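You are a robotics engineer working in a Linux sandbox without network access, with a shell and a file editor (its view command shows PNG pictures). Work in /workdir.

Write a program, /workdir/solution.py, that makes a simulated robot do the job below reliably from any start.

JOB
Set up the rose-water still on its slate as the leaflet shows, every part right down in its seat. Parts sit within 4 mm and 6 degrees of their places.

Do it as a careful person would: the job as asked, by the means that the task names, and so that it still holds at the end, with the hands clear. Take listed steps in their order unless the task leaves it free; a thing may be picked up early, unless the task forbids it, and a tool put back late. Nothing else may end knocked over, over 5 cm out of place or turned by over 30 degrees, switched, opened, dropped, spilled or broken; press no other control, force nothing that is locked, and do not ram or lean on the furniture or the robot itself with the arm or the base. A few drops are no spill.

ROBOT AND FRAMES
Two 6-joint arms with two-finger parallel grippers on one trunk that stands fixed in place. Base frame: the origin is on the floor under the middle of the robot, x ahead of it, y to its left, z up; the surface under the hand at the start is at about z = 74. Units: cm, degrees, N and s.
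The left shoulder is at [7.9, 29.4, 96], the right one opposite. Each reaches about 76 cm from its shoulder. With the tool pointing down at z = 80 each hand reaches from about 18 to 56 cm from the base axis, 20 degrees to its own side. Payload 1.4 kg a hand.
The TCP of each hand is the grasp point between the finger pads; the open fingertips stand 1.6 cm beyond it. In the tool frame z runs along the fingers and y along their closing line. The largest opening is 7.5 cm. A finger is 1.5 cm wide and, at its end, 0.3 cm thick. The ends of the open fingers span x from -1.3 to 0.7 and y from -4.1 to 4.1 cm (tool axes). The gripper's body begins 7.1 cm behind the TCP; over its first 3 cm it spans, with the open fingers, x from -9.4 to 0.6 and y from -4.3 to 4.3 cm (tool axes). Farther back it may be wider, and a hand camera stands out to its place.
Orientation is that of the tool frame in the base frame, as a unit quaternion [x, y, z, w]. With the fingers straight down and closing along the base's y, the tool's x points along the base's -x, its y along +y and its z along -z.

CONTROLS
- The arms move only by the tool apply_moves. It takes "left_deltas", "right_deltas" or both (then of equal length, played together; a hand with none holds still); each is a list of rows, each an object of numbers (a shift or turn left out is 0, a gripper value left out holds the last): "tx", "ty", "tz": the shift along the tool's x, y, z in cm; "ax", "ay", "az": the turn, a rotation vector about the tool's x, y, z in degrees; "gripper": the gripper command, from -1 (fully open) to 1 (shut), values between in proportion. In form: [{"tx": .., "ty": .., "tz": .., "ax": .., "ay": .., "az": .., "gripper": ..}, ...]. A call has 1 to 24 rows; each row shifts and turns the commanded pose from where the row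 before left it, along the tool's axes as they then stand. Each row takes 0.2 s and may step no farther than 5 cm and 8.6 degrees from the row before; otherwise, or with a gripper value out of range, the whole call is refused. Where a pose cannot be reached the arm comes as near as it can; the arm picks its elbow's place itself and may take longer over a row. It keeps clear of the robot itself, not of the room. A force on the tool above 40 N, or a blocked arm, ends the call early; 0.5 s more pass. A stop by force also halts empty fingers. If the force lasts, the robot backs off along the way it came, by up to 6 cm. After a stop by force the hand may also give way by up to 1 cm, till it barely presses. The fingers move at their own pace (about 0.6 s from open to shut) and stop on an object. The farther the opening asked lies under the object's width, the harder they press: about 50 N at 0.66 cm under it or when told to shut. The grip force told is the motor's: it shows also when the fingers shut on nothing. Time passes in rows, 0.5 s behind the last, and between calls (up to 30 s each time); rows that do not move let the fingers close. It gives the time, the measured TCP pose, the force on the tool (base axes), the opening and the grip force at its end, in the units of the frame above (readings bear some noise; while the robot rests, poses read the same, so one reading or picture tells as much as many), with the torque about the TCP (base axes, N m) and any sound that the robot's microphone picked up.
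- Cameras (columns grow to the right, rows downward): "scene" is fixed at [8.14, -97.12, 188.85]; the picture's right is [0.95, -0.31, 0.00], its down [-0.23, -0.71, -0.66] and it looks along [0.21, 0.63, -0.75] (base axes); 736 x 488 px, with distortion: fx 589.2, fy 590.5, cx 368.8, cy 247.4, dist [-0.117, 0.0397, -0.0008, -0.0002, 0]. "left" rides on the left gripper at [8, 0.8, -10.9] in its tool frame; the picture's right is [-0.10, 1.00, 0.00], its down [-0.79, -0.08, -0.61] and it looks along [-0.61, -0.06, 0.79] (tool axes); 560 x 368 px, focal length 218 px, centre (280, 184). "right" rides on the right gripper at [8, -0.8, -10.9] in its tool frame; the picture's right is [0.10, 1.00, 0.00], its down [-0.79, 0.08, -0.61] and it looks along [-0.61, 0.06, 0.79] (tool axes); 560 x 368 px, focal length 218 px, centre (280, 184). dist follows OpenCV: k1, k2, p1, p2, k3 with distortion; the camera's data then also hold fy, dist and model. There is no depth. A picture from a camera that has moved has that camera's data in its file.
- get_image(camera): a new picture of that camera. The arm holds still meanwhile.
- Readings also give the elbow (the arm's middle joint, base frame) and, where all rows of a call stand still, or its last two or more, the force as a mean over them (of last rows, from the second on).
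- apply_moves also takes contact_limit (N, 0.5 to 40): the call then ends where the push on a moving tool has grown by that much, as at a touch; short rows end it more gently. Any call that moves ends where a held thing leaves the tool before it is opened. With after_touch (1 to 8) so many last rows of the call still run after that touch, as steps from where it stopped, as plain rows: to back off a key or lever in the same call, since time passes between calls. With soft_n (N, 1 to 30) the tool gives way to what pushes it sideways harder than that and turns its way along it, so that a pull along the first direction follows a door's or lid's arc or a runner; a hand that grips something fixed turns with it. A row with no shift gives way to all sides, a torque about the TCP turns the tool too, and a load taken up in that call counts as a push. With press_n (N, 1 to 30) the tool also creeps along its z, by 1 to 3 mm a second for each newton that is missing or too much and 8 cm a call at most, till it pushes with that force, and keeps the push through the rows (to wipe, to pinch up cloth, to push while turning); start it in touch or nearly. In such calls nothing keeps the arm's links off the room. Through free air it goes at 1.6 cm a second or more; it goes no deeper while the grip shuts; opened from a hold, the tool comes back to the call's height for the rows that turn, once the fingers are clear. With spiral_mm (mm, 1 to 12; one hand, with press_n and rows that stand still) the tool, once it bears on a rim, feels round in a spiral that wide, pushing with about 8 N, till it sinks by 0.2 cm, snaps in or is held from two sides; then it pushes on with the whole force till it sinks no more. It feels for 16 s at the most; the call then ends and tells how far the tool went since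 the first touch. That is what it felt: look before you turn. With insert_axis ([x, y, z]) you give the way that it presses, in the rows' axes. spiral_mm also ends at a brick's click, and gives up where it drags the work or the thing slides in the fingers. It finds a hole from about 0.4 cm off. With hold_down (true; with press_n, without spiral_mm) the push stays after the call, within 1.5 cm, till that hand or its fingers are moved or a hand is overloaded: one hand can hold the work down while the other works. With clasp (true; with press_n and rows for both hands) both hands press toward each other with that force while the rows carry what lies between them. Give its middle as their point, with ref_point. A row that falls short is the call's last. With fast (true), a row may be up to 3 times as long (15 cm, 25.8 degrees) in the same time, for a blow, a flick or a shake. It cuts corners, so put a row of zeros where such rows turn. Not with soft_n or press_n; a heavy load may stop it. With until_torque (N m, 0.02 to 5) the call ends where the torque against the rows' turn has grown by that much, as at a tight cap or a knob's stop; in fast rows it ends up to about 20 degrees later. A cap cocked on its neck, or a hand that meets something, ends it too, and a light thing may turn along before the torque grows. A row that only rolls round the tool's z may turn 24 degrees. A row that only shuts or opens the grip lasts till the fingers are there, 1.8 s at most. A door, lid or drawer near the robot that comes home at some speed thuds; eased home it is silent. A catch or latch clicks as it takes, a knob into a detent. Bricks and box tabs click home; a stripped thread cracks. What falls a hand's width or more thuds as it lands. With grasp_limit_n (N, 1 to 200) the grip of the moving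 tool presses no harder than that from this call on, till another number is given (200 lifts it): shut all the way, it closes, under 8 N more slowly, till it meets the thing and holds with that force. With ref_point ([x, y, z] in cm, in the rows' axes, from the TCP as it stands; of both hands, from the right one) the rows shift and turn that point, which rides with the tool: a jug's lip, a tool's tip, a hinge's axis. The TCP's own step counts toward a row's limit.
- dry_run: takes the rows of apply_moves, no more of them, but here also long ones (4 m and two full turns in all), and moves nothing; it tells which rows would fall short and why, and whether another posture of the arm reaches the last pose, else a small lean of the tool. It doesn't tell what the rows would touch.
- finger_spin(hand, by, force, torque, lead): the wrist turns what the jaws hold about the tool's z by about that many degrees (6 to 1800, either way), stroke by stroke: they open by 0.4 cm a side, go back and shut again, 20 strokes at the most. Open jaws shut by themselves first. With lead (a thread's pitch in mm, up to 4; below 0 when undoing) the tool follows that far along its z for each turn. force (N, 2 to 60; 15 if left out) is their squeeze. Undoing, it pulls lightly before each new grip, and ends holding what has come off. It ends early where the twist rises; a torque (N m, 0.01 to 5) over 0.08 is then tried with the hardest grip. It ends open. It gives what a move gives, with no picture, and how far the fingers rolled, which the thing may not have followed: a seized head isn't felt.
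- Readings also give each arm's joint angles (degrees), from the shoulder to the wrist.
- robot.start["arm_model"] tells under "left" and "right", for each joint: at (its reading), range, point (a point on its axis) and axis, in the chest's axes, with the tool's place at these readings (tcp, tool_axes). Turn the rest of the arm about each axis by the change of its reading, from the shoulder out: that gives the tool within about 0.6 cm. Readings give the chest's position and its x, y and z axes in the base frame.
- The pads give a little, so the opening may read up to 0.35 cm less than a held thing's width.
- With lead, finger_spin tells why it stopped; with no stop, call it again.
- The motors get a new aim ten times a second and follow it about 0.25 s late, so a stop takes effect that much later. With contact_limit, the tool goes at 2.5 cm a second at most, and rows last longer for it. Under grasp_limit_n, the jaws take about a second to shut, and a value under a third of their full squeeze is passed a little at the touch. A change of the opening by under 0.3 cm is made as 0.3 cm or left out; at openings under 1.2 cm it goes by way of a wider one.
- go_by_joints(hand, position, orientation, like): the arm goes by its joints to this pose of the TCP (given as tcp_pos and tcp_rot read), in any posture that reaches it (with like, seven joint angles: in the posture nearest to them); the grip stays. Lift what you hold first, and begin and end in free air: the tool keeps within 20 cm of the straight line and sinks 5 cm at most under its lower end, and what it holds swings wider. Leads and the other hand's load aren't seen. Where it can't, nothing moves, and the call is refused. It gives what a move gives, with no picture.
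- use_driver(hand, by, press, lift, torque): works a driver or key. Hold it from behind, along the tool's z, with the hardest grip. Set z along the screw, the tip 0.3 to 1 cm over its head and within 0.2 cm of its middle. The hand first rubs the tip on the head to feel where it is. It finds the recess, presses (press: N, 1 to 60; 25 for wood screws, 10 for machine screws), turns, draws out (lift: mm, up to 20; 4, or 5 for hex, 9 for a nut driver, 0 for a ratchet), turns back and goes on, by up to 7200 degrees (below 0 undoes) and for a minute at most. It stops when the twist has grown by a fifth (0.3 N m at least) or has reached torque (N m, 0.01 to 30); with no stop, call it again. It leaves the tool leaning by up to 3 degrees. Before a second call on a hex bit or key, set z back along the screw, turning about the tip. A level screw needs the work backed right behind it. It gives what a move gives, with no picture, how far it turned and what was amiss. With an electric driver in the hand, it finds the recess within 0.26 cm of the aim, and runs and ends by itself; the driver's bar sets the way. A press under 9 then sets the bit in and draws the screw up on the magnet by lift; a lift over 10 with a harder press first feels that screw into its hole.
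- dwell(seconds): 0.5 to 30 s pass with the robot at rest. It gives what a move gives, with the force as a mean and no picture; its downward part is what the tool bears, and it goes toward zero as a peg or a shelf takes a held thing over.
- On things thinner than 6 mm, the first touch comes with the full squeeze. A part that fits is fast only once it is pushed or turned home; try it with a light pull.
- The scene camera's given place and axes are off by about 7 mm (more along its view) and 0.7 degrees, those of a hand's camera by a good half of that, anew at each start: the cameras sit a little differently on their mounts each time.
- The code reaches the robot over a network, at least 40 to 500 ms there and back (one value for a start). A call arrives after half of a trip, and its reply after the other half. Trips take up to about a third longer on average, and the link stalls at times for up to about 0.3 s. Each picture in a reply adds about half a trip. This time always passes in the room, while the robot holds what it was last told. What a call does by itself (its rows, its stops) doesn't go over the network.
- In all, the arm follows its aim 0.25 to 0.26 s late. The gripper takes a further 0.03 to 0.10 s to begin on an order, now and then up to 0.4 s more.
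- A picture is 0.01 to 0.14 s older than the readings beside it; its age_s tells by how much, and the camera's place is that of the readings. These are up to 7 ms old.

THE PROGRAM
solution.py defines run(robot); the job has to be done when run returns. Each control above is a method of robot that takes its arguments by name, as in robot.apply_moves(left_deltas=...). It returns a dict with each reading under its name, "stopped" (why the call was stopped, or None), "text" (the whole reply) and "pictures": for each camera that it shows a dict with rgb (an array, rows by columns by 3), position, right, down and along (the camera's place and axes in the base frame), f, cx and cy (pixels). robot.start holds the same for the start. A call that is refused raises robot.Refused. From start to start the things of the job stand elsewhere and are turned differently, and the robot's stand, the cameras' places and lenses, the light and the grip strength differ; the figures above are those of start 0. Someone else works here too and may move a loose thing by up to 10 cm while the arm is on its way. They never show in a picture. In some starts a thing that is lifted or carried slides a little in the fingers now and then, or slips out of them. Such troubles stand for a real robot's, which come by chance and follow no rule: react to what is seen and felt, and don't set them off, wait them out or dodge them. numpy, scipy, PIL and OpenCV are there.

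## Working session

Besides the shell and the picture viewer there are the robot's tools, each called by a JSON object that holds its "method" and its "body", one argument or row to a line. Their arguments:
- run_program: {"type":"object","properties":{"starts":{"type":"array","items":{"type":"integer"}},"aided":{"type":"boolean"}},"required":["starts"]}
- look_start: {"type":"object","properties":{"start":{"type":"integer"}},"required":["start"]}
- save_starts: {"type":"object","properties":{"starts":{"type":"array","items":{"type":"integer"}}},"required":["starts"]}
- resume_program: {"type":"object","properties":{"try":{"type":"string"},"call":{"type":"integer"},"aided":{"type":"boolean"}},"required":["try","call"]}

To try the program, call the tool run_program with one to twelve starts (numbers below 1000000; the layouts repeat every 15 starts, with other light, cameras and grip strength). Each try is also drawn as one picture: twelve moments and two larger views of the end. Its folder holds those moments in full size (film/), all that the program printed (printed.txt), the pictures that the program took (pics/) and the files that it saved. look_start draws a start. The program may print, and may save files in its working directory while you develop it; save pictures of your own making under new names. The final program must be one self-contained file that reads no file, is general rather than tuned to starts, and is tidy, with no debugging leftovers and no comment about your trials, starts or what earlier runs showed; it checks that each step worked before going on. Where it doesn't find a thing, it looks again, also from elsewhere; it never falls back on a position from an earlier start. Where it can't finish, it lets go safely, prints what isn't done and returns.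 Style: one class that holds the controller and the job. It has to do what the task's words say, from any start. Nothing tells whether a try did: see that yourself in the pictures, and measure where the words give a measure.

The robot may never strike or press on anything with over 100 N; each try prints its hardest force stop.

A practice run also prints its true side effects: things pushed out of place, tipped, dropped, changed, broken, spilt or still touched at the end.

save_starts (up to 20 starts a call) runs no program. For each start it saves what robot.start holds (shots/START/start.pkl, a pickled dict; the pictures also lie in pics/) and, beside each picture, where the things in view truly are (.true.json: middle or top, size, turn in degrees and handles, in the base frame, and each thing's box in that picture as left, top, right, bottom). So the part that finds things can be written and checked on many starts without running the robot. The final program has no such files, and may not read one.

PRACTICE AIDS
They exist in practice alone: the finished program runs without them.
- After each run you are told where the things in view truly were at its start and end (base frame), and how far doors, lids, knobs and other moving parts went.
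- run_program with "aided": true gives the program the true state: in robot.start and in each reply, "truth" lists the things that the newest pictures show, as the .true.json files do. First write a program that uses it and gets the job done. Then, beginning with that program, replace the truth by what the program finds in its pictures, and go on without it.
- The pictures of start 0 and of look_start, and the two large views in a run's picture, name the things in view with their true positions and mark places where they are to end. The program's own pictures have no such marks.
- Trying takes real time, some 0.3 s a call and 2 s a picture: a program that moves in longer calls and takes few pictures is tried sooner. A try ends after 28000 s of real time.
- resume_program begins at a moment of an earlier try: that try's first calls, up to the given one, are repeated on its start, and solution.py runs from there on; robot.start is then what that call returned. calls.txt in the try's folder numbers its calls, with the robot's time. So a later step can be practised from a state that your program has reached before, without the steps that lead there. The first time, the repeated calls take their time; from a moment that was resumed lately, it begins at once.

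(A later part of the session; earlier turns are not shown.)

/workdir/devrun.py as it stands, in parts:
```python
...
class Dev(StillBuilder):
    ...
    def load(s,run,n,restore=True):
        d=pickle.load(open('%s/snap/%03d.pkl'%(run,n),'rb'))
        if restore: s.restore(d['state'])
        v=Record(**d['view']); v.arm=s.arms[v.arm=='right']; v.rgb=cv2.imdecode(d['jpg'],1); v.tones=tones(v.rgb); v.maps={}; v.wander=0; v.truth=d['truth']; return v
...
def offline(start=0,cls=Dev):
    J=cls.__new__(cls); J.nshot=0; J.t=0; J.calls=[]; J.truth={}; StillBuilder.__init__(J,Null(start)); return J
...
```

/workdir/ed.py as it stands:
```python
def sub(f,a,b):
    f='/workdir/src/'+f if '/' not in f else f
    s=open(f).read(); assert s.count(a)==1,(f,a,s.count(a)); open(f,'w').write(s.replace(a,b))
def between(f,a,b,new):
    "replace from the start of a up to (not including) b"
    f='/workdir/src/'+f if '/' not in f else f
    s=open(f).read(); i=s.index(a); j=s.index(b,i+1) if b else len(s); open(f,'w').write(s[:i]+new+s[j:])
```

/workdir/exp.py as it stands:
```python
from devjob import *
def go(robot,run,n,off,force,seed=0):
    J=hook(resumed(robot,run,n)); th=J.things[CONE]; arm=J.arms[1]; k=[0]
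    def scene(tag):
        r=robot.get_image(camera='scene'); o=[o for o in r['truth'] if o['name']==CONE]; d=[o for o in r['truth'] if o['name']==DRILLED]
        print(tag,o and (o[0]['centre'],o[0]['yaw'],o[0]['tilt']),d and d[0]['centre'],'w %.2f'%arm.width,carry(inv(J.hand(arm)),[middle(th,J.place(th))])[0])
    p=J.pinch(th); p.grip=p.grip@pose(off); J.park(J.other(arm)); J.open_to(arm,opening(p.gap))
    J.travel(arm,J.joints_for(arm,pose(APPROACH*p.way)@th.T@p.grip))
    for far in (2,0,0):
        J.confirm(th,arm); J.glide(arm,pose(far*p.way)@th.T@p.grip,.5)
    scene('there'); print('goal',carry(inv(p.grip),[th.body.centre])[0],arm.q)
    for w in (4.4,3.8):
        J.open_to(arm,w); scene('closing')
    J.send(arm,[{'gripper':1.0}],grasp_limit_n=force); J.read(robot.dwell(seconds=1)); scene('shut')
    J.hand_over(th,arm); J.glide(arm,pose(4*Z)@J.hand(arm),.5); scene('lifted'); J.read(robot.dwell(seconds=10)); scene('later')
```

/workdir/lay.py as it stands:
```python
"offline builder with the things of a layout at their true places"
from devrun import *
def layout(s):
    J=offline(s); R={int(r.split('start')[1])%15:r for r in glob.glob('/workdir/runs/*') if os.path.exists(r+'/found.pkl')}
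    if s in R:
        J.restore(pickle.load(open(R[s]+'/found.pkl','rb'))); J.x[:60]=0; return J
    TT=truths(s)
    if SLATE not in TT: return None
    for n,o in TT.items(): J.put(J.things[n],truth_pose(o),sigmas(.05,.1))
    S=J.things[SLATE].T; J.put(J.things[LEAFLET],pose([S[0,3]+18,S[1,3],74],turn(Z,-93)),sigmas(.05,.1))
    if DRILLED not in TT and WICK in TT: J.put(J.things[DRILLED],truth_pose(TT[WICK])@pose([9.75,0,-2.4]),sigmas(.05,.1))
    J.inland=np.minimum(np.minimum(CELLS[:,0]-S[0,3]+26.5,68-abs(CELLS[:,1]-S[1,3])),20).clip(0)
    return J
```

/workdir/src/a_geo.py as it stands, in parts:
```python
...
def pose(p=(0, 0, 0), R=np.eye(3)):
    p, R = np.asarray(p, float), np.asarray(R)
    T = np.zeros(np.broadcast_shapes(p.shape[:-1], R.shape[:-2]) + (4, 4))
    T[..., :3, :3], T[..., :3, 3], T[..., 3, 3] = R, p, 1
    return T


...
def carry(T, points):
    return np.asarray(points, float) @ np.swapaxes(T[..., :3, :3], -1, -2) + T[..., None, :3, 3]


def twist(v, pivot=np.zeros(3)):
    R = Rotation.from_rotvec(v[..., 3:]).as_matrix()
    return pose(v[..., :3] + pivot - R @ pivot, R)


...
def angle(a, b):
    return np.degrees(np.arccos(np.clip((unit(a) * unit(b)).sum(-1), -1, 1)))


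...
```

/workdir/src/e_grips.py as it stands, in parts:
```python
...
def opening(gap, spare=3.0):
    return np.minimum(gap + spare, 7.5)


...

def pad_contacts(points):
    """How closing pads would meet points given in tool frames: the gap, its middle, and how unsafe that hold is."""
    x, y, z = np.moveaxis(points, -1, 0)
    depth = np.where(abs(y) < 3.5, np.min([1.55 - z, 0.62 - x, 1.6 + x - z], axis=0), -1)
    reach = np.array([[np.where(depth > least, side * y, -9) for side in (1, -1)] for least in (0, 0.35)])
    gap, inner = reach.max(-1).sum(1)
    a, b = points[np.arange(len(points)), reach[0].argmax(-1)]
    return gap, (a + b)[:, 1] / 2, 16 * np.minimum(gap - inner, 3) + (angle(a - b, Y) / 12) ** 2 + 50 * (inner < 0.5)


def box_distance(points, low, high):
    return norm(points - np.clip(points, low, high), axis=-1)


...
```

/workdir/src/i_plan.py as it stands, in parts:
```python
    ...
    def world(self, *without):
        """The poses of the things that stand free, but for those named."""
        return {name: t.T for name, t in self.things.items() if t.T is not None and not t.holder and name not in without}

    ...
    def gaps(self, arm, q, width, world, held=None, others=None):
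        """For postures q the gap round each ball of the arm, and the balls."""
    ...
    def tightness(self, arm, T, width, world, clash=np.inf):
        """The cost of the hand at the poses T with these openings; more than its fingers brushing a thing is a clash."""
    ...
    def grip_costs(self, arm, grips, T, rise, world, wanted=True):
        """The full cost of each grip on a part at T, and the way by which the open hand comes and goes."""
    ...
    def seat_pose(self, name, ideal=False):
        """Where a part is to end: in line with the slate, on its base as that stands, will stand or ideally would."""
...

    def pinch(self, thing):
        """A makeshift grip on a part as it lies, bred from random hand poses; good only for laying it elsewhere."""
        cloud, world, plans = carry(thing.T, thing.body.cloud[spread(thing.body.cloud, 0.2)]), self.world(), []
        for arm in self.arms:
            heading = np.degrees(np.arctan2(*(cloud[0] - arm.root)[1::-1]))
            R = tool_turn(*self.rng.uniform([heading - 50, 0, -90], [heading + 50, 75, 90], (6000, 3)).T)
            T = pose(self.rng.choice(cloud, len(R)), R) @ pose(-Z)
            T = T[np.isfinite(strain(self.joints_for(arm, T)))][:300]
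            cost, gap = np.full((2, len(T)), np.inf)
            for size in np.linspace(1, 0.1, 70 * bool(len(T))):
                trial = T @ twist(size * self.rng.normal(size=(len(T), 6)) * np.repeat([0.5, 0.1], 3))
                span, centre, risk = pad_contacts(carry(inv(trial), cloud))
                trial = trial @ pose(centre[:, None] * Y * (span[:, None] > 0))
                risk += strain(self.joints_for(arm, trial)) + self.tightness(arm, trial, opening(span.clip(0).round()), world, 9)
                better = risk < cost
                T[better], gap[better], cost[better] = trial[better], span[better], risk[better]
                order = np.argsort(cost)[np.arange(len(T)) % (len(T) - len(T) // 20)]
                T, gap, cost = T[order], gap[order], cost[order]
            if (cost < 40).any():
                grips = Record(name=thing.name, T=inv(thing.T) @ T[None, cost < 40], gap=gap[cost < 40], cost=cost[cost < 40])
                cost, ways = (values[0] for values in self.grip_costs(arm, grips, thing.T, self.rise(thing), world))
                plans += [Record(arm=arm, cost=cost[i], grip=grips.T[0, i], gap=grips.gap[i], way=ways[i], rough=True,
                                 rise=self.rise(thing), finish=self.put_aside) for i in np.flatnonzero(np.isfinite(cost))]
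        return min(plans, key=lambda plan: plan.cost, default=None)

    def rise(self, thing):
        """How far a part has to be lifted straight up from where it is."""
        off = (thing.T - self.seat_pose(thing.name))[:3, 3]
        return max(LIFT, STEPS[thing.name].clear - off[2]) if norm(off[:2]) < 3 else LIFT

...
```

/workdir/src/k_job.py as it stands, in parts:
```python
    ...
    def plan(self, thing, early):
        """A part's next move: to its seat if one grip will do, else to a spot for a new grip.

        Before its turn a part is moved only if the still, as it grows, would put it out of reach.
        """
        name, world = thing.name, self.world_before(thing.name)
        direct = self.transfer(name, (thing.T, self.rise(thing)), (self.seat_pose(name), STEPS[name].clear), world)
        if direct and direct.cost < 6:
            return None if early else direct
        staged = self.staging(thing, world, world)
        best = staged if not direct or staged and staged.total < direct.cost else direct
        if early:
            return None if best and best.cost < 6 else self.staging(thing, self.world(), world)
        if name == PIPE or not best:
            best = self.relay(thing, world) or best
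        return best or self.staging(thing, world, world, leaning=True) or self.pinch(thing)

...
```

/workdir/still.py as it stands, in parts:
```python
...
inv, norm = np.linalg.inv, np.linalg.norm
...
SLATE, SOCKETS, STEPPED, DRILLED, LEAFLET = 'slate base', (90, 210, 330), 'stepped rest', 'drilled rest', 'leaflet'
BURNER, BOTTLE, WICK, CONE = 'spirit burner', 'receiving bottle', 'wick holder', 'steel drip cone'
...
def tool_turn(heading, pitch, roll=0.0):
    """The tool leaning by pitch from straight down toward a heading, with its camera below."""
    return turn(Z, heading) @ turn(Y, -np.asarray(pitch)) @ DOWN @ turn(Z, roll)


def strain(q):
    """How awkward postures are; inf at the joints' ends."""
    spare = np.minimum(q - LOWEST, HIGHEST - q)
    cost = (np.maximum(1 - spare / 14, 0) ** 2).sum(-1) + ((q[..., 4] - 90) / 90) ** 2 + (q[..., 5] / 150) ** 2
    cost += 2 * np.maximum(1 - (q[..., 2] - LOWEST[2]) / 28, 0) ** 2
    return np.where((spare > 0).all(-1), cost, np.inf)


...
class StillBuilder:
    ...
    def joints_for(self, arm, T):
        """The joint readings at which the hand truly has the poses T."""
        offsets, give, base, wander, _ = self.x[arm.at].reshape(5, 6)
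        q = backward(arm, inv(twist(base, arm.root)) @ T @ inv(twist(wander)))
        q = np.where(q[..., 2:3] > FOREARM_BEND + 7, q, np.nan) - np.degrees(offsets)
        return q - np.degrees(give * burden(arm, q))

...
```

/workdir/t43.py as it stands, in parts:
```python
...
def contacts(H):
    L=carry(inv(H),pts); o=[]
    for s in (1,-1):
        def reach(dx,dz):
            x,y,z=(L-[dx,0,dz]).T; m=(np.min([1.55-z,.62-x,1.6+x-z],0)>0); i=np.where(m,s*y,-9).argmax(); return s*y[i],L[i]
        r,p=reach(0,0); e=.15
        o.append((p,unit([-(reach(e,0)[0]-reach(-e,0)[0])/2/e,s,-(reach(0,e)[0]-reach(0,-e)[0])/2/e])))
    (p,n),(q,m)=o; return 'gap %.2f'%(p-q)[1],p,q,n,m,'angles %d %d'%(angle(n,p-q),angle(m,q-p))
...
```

```bash
cd /workdir && python3 - <<'E'
from ed import *
between('e_grips.py','def pad_contacts(points):','def box_distance(','''def surface(body, rng, count=900):
    """So many random points on a body's sharp edges, and twice as many on its faces."""
    edges, faces = rng.choice(body.creases, count), rng.choice(body.skin, 2 * count)
    return np.vstack([edges[:, :3] + edges[:, 3:] * rng.uniform(-0.17, 0.17, (count, 1)),
                      faces[:, :3] + np.cross(faces[:, 3:], rng.uniform(-0.25, 0.25, (2 * count, 3)))])


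def pad_contacts(points):
    """How closing pads would meet points given in tool frames: the gap, its middle, and the slope to slip off by."""
    x, y, z = np.moveaxis(points.astype(np.float32), -1, 0)
    depth = np.minimum(np.minimum(1.55 - z, 0.62 - x), np.minimum(1.6 + x - z, 3.5 - abs(y)))
    reach = np.array([[np.where(depth > least, side * y, -9) for side in (1, -1)] for least in (0, 0.3)])
    outer, inner = reach.max(-1)
    a, b = points[np.arange(len(points)), reach[0].argmax(-1)]
    slope = np.degrees(np.arctan((outer - inner).max(0) / 0.3)) + angle(a - b, Y) / 2 + 90 * (inner.sum(0) < 0.5)
    return outer.sum(0).clip(0), (a + b)[:, 1] / 2 * (outer.sum(0) > 0), slope


''')
between('i_plan.py','    def pinch(self, thing):','    def rise(self, thing):','''    def pinch(self, thing, world):
        """A makeshift grip on a part as it lies, bred from random hand poses; good only for laying it elsewhere."""
        points, plans = carry(thing.T, surface(thing.body, self.rng)), []
        for arm in self.arms:
            heading = np.degrees(np.arctan2(*(points[0] - arm.root)[1::-1]))
            R = tool_turn(*self.rng.uniform([heading - 50, 0, -90], [heading + 50, 75, 90], (6000, 3)).T)
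            T = pose(self.rng.choice(points, len(R)), R) @ pose(-Z)
            T = T[np.isfinite(strain(self.joints_for(arm, T)))][:200]
            cost, gap, slope = np.full((3, len(T)), np.inf)
            for size in np.linspace(1, 0.1, 90 * bool(len(T))):
                trial = T @ twist(size * self.rng.normal(size=(len(T), 6)) * np.repeat([0.5, 0.1], 3))
                span, centre, slip = pad_contacts(carry(inv(trial), points))
                trial = trial @ pose(centre[:, None] * Y)
                risk = slip / 2 + strain(self.joints_for(arm, trial))
                risk += self.tightness(arm, trial, opening(span.round()), world, 9)
                better = risk < cost
                T[better], gap[better], slope[better], cost[better] = (v[better] for v in (trial, span, slip, risk))
                order = np.argsort(cost)[np.arange(len(T)) % (len(T) - len(T) // 20)]
                T, gap, slope, cost = T[order], gap[order], slope[order], cost[order]
            safe = slope < 45
            if safe.any():
                grips = Record(name=thing.name, T=inv(thing.T) @ T[None, safe], gap=gap[safe], cost=slope[safe])
                cost, ways = (values[0] for values in self.grip_costs(arm, grips, thing.T, self.rise(thing), world))
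                plans += [Record(arm=arm, cost=cost[i], grip=grips.T[0, i], gap=grips.gap[i], way=ways[i], rough=True,
                                 rise=self.rise(thing), finish=self.put_aside) for i in np.flatnonzero(np.isfinite(cost))]
        return min(plans, key=lambda plan: plan.cost, default=None)

''')
sub('k_job.py',"or self.pinch(thing)","or self.pinch(thing, world)")
E
python3 build.py; cat > t42.py <<'E'
"L8 cone with the rest shifted"
from lay import *
import t43
cv2.setNumThreads(1)
J=offline(8); J.load('runs/027_start38',54); th=J.things[CONE]; R=J.things[DRILLED]; R0=R.T; arm=J.arms[1]
for n in (WICK,): J.things[n].T=J.seat_pose(n)
print(R0[:3,:2].T)
for d in eval(sys.argv[1]):
  for k in range(2):
    R.T=R0@pose([*d,0]); t=time.time(); p=J.pinch(th,J.world())
    if not p: print(d,'none'); continue
    H=th.T@p.grip; q=J.joints_for(arm,H); g,b=J.gaps(arm,q[None],opening(p.gap),J.world()); c=t43.contacts(H)
    print(d,'%.0fs cost %.1f gap %.1f pitch %d slant %d'%(time.time()-t,p.cost,p.gap,angle(H[:3,2],-Z),angle(H[:3,1],th.T[:3,2])),c[-1],H[:3,3],q[2:].round(),'room %.2f/%d'%(g.min(),g.argmin()),flush=True)
E
(python3 t42.py "[(0,0),(3,0),(4,0)]" > /tmp/a.txt & python3 t42.py "[(0,3),(0,4),(40,0)]" > /tmp/b.txt; wait); cat /tmp/a.txt /tmp/b.txt
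```

```text
[[ 0.18  0.98 -0.  ]
 [-0.98  0.18  0.  ]]
(0, 0) 3s cost 20.8 gap 2.8 pitch 59 slant 127 angles 41 54 [ 76.07 -40.19  77.61] [31.  8. 83. -1.] room 0.29/22
(0, 0) 2s cost 15.4 gap 2.6 pitch 60 slant 129 angles 48 44 [ 76.27 -39.72  78.03] [35.  4. 95. -5.] room 0.36/28
(3, 0) 2s cost 13.9 gap 3.8 pitch 61 slant 89 angles 16 17 [ 76.28 -40.58  77.58] [42. -2. 90. 37.] room 0.54/5
(3, 0) none
(4, 0) 3s cost 3.6 gap 4.3 pitch 60 slant 90 angles 1 1 [ 76.77 -40.32  77.23] [33.  4. 98. 36.] room 0.30/5
(4, 0) 2s cost 8.3 gap 4.0 pitch 59 slant 101 angles 6 6 [ 76.48 -40.32  77.13] [31.  6. 87. 26.] room 0.44/5
[[ 0.18  0.98 -0.  ]
 [-0.98  0.18  0.  ]]
(0, 3) 3s cost 5.2 gap 3.3 pitch 57 slant 115 angles 33 20 [ 75.83 -40.28  77.18] [29. 10. 88. 10.] room 0.76/72
(0, 3) 2s cost 11.0 gap 3.2 pitch 58 slant 135 angles 31 30 [ 75.91 -39.99  77.14] [ 32.   7.  89. -10.] room 0.61/40
(0, 4) 2s cost 13.4 gap 3.9 pitch 58 slant 105 angles 24 16 [ 76.13 -40.3   77.11] [26. 10. 83. 22.] room 0.38/72
(0, 4) 2s cost 11.9 gap 3.5 pitch 57 slant 116 angles 25 8 [ 76.02 -39.99  76.87] [24. 13. 98.  8.] room 0.35/72
(40, 0) 2s cost 7.1 gap 2.6 pitch 55 slant 156 angles 70 24 [ 76.1  -39.58  77.69] [ 31.  16.  62. -76.] room 0.12/2
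(40, 0) 2s cost 7.7 gap 4.2 pitch 60 slant 90 angles 4 4 [ 77.03 -40.38  77.01] [30.  5. 96. 35.] room 0.09/5
```

```bash
cd /workdir && ls && wc -l src/*.py && cat build.py && cat solution.py
```

```text
__pycache__
ba.py
build.py
calib.py
cams005.pkl
colours.pkl
dev.py
devjob.py
devrun.py
ed.py
ex1.py
exlib.py
exp.py
geo.py
guard.pkl
kin.py
lay.py
models0.py
models1.py
o1.txt
o2.txt
old
pics
pl.py
poses005.pkl
runs
shots
sm.py
solution.py
src
start0
still.py
t1.out
t1.py
t10.py
t11.py
t12.py
t13.py
t14.py
t15.py
t16.py
t17.py
t18.py
t19.py
t2.py
t20.py
t21.py
t22.py
t23.py
t24.py
t25.py
t26.py
t27.py
t28.py
t29.py
t3.py
t30.py
t31.py
t32.py
t33.py
t34.py
t35.py
t36.py
t37.py
t38.py
t39.py
t4.py
t40.py
t41.py
t42.py
t43.py
t44.py
t5.py
t6.py
t7.py
t8.py
t9.py
v
vw.py
   232 src/a_geo.py
    84 src/b_models.py
    86 src/c_arm.py
   234 src/d_image.py
   164 src/e_grips.py
   147 src/f_class.py
   178 src/g_see.py
   302 src/h_find.py
   356 src/i_plan.py
   100 src/j_move.py
   237 src/k_job.py
     3 src/z_run.py
  2123 total
import glob,sys
code=''.join(open(f).read() for f in sorted(glob.glob('/workdir/src/*.py')))
open('/workdir/still.py','w').write(code)
if 'final' in sys.argv: open('/workdir/solution.py','w').write(code)
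import sys; sys.path.insert(0,'/workdir')
from exp import *
def run(robot): go(robot,'027_start38',54,[.35,0,.35],5)
```

```bash
cd /workdir && cat src/k_job.py
```

```text
    # ------------------------------------------------------------------------------------------------ handling

    def take(self, thing, plan):
        """Brings the open hand up to a part under its own camera and closes it."""
        arm = plan.arm
        self.open_to(arm, opening(plan.gap))
        self.travel(arm, self.joints_for(arm, pose(APPROACH * plan.way) @ self.place(thing) @ plan.grip))
        self.slacken(thing, 1)
        start = self.hand(arm)
        try:
            for far in (2, 0, 0, 0):
                self.confirm(thing, arm)
                for stray in self.strays():
                    raise Setback(f'the {stray.name} isn\'t where it was')
                goal = self.place(thing) @ plan.grip
                if norm((self.hand(arm) - goal)[:3, 3]) < 0.25:
                    break
                self.glide(arm, pose(far * plan.way) @ goal, 0.6)
            self.send(arm, [{'gripper': 1.0}], grasp_limit_n=SQUEEZE.get(thing.name, 45))
            if abs(arm.width + 0.1 - plan.gap) > 0.5 + 0.9 * plan.rough:
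                thing.misses = 2
                raise Setback(f'the fingers missed the {thing.name}')
        except Setback:
            self.withdraw(arm, plan.gap, start)
            raise
        arm.gap = min(plan.gap, arm.width + 0.4)

    def pick(self, thing, plan):
        self.park(self.other(plan.arm))
        self.take(thing, plan)
        self.hand_over(thing, plan.arm)
        self.glide(plan.arm, pose(plan.rise * Z) @ self.hand(plan.arm), 0.8)
        self.check_hold(thing)

    def pass_on(self, thing, plan):
        """Has the other hand take a held part over in the air and seat it."""
        giver = thing.holder
        if giver is not plan.arm:
            self.travel(giver, self.joints_for(giver, plan.target @ inv(thing.T)))
            self.check_hold(thing)
            self.take(thing, plan)
            self.hand_over(thing, plan.arm)
            self.withdraw(giver, giver.gap, self.hand(giver) @ pose(-APPROACH * Z))
            self.check_hold(thing)
            self.park(giver)
        self.insert(thing)

    def withdraw(self, arm, gap, T):
        """Takes the strain off the joints, opens the fingers and draws the hand back to the pose T."""
        self.drive(arm, [arm.q - np.clip(arm.q - arm.aim, arm.lag @ [1, -0.5], arm.lag @ [1, 0.5])])
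        self.open_to(arm, opening(gap))
        self.glide(arm, T, 0.7)

    def release(self, thing, way):
        arm = thing.holder
        self.hand_over(thing, None)
        self.withdraw(arm, arm.gap, pose(APPROACH * way) @ self.hand(arm))

    def check_hold(self, thing):
        """Measures anew how a thing sits in the fingers."""
        if thing.holder.width < thing.holder.gap - 0.8:
            raise Setback(f'the {thing.name} has slipped out')
        self.slacken(thing, 1)
        self.confirm(thing, thing.holder)

    def watch(self, helper, target, hands):
        """Puts the free hand's camera where it sees a place from across the view of the hand that works there."""
        arm = self.other(helper)
        others = np.vstack([self.other_balls(helper), *self.balls(arm, self.postures(arm, hands), 7, arm.held)[:, ::2]])
        across = target - (hands[0] @ arm.mount)[:3, 3]
        self.open_to(helper, 0.4)
        for q in self.viewpoints(helper, target, [32, 22, 45, 58], [21, 26, 32, 40, 50], others, across)[:6]:
            path = self.route(helper, q)
            if path is not None:
                return self.follow(helper, path)

    def offset(self, thing):
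        return (self.place(thing) - self.seat_pose(thing.name))[:3, 3]

    def insert(self, thing):
        """Takes a held part over its seat, feels it into each mouth, lets it down and lets go."""
        arm, step = thing.holder, STEPS[thing.name]
        helper, way = self.other(arm), self.delivery(thing, self.seat_pose(thing.name), step.clear)
        if not way:
            raise Setback(f'the {thing.name} can\'t be seated as it is held')

        def hand(height):
            return pose(height * Z) @ self.seat_pose(thing.name) @ way.spin @ inv(thing.T)

        def behold():
            self.slacken(thing, 0.25)
            for name in [step.base] + [COIL] * (thing.name == PIPE):
                self.loosen(self.things[name], sigmas([0.03, 0.03, 0.003], 0.1) * (name != SLATE))
            self.confirm(thing, arm, helper)
            return self.offset(thing)

        self.travel(arm, self.joints_for(arm, hand(step.clear)))
        self.check_hold(thing)
        self.watch(helper, self.seat_pose(thing.name)[:3, 3] + step.mouths[0] * Z, [hand(0), hand(step.mouths[0] + 1.7)])
        self.confirm(thing, helper)
        for mouth in step.mouths:
            for _ in range(4):
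                self.glide(arm, hand(mouth + 1.7), 0.5)
                self.glide(arm, hand(mouth + 0.8), 0.3)
                behold()
                self.glide(arm, hand(mouth + 0.3), 0.2)
                low = hand(mouth - 0.25)
                self.glide(arm, low, 0.15, PUSH)
                for radius in RUBS:
                    if self.offset(thing)[2] > mouth - 0.35:
                        circle = pose(radius * ring(10)[np.arange(11) % 10]) @ low
                        self.follow(arm, self.postures(arm, circle), [PUSH] * len(circle))
                if behold()[2] < mouth - 0.3:
                    break
            else:
                self.glide(arm, hand(step.clear), 0.5)
                raise Setback(f'the {thing.name} won\'t go into its seat')
        centring = (self.seat_pose(thing.name, ideal=True) - self.seat_pose(thing.name))[:3, 3] * [1, 1, 0]
        self.glide(arm, pose(centring.clip(-0.2, 0.2)) @ hand(-0.05), 0.2, PUSH)
        self.release(thing, way.exit)
        self.put(thing, self.seat_pose(thing.name) @ way.spin, sigmas([0.15, 0.15, 0.3], 2.5))
        self.confirm(thing, arm, helper)

    def set_down(self, thing, T):
        """Lays a held part on the table at the pose T."""
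        arm, way = thing.holder, self.delivery(thing, T, LIFT)
        if not way:
            raise Setback(f'the {thing.name} can\'t be laid down as it is held')
        self.park(self.other(arm))
        self.travel(arm, self.joints_for(arm, pose(LIFT * Z) @ T @ way.spin @ inv(thing.T)))
        if thing.misses < 2:
            self.check_hold(thing)
        for height, speed, push in ((1, 0.6, None), (-0.1, 0.25, PUSH)):
            self.glide(arm, pose(height * Z) @ T @ way.spin @ inv(thing.T), speed, push)
        self.release(thing, way.exit)
        self.put(thing, pose((T - thing.T)[2, 3] * Z) @ thing.T, self.standing(T, 0.4))
        self.confirm(thing, arm)

    def put_aside(self, thing):
        """Lays a held part down wherever its grip allows."""
        for spot in sorted(self.spots(thing, True, self.world()), key=lambda spot: spot.cost + 3 * (not spot.steady)):
            if self.delivery(thing, spot.T, LIFT):
                return self.set_down(thing, spot.T)
        raise Setback(f'there is nowhere to lay the {thing.name} down')

    def recover(self, thing):
        """After a setback, finds out whether the hand still holds a part; if it can't tell how, it lays it down."""
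        arm = thing.holder
        self.read(self.robot.dwell(seconds=0.5))
        try:
            self.check_hold(thing)
        except Setback:
            thing.misses = 2
            if arm.width > 0.35:
                return self.put_aside(thing)
            self.hand_over(thing, None)
            self.lose(thing)

    # ------------------------------------------------------------------------------------------------ the steps

    def sits(self, thing):
        """Whether a part is right down in its seat all round, and turned as it should be."""
        step, off = STEPS[thing.name], inv(self.seat_pose(thing.name)) @ thing.T
        risen = (carry(off, thing.body.cloud) - thing.body.cloud)[:, 2].max()
        askew = abs(np.angle((off[0, 0] + 1j * off[1, 0]) ** step.turns, deg=True)) / max(step.turns, 1)
        return -0.6 < risen < 0.42 and norm(carry(off, [step.mouths[0] * Z])[0, :2]) < 0.6 and askew < 4.5

    def plan(self, thing, early):
        """A part's next move: to its seat if one grip will do, else to a spot for a new grip.

        Before its turn a part is moved only if the still, as it grows, would put it out of reach.
        """
        name, world = thing.name, self.world_before(thing.name)
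        direct = self.transfer(name, (thing.T, self.rise(thing)), (self.seat_pose(name), STEPS[name].clear), world)
        if direct and direct.cost < 6:
            return None if early else direct
        staged = self.staging(thing, world, world)
        best = staged if not direct or staged and staged.total < direct.cost else direct
        if early:
            return None if best and best.cost < 6 else self.staging(thing, self.world(), world)
        if name == PIPE or not best:
            best = self.relay(thing, world) or best
        return best or self.staging(thing, world, world, leaning=True) or self.pinch(thing, world)

    def move(self, thing, early=False):
        """Seats a part, or only brings it within reach for later; tries again after setbacks."""
        snags = blanks = 0
        for _ in range(15):
            try:
                if thing.holder:
                    self.recover(thing)
                if not thing.holder:
                    self.find_lost(None if early else thing)
                    if thing.T is None:
                        break
                    if not early and self.sits(thing):
                        return self.seated.append(thing.name)
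                    plan, snags = self.plan(thing, early), 0
                    if not plan:
                        blanks += 1
                        if early or blanks > 2:
                            break
                        thing.misses = 2
                        raise Setback(f'no grip suits the {thing.name} as it seems to lie')
                    self.pick(thing, plan)
                (plan.finish if snags < 2 else self.put_aside)(thing)
                if early:
                    return
            except Setback as setback:
                print(f'Setback: {setback}.')
                snags += 1
        if not early or thing.holder:
            raise Setback(f'the {thing.name} could not be {"found" if thing.T is None else "seated"}')

    def stand_back(self):
        """Lays down what is still held and takes both hands away."""
        for arm in self.arms:
            try:
                if arm.held:
                    self.put_aside(arm.held)
                self.park(arm)
            except Setback as setback:
                print(f'Setback: {setback}.')

    def work(self):
        try:
            self.survey()
            for early in (True, False):
                for name in STEPS:
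                    self.move(self.things[name], early)
        except Exception as trouble:
            print(f'Giving up: {trouble}.')
        self.stand_back()
        undone = [name for name in STEPS if name not in self.seated]
        print('Not seated: ' + ', '.join(undone) + '.' if undone else 'The still is set up.')
```

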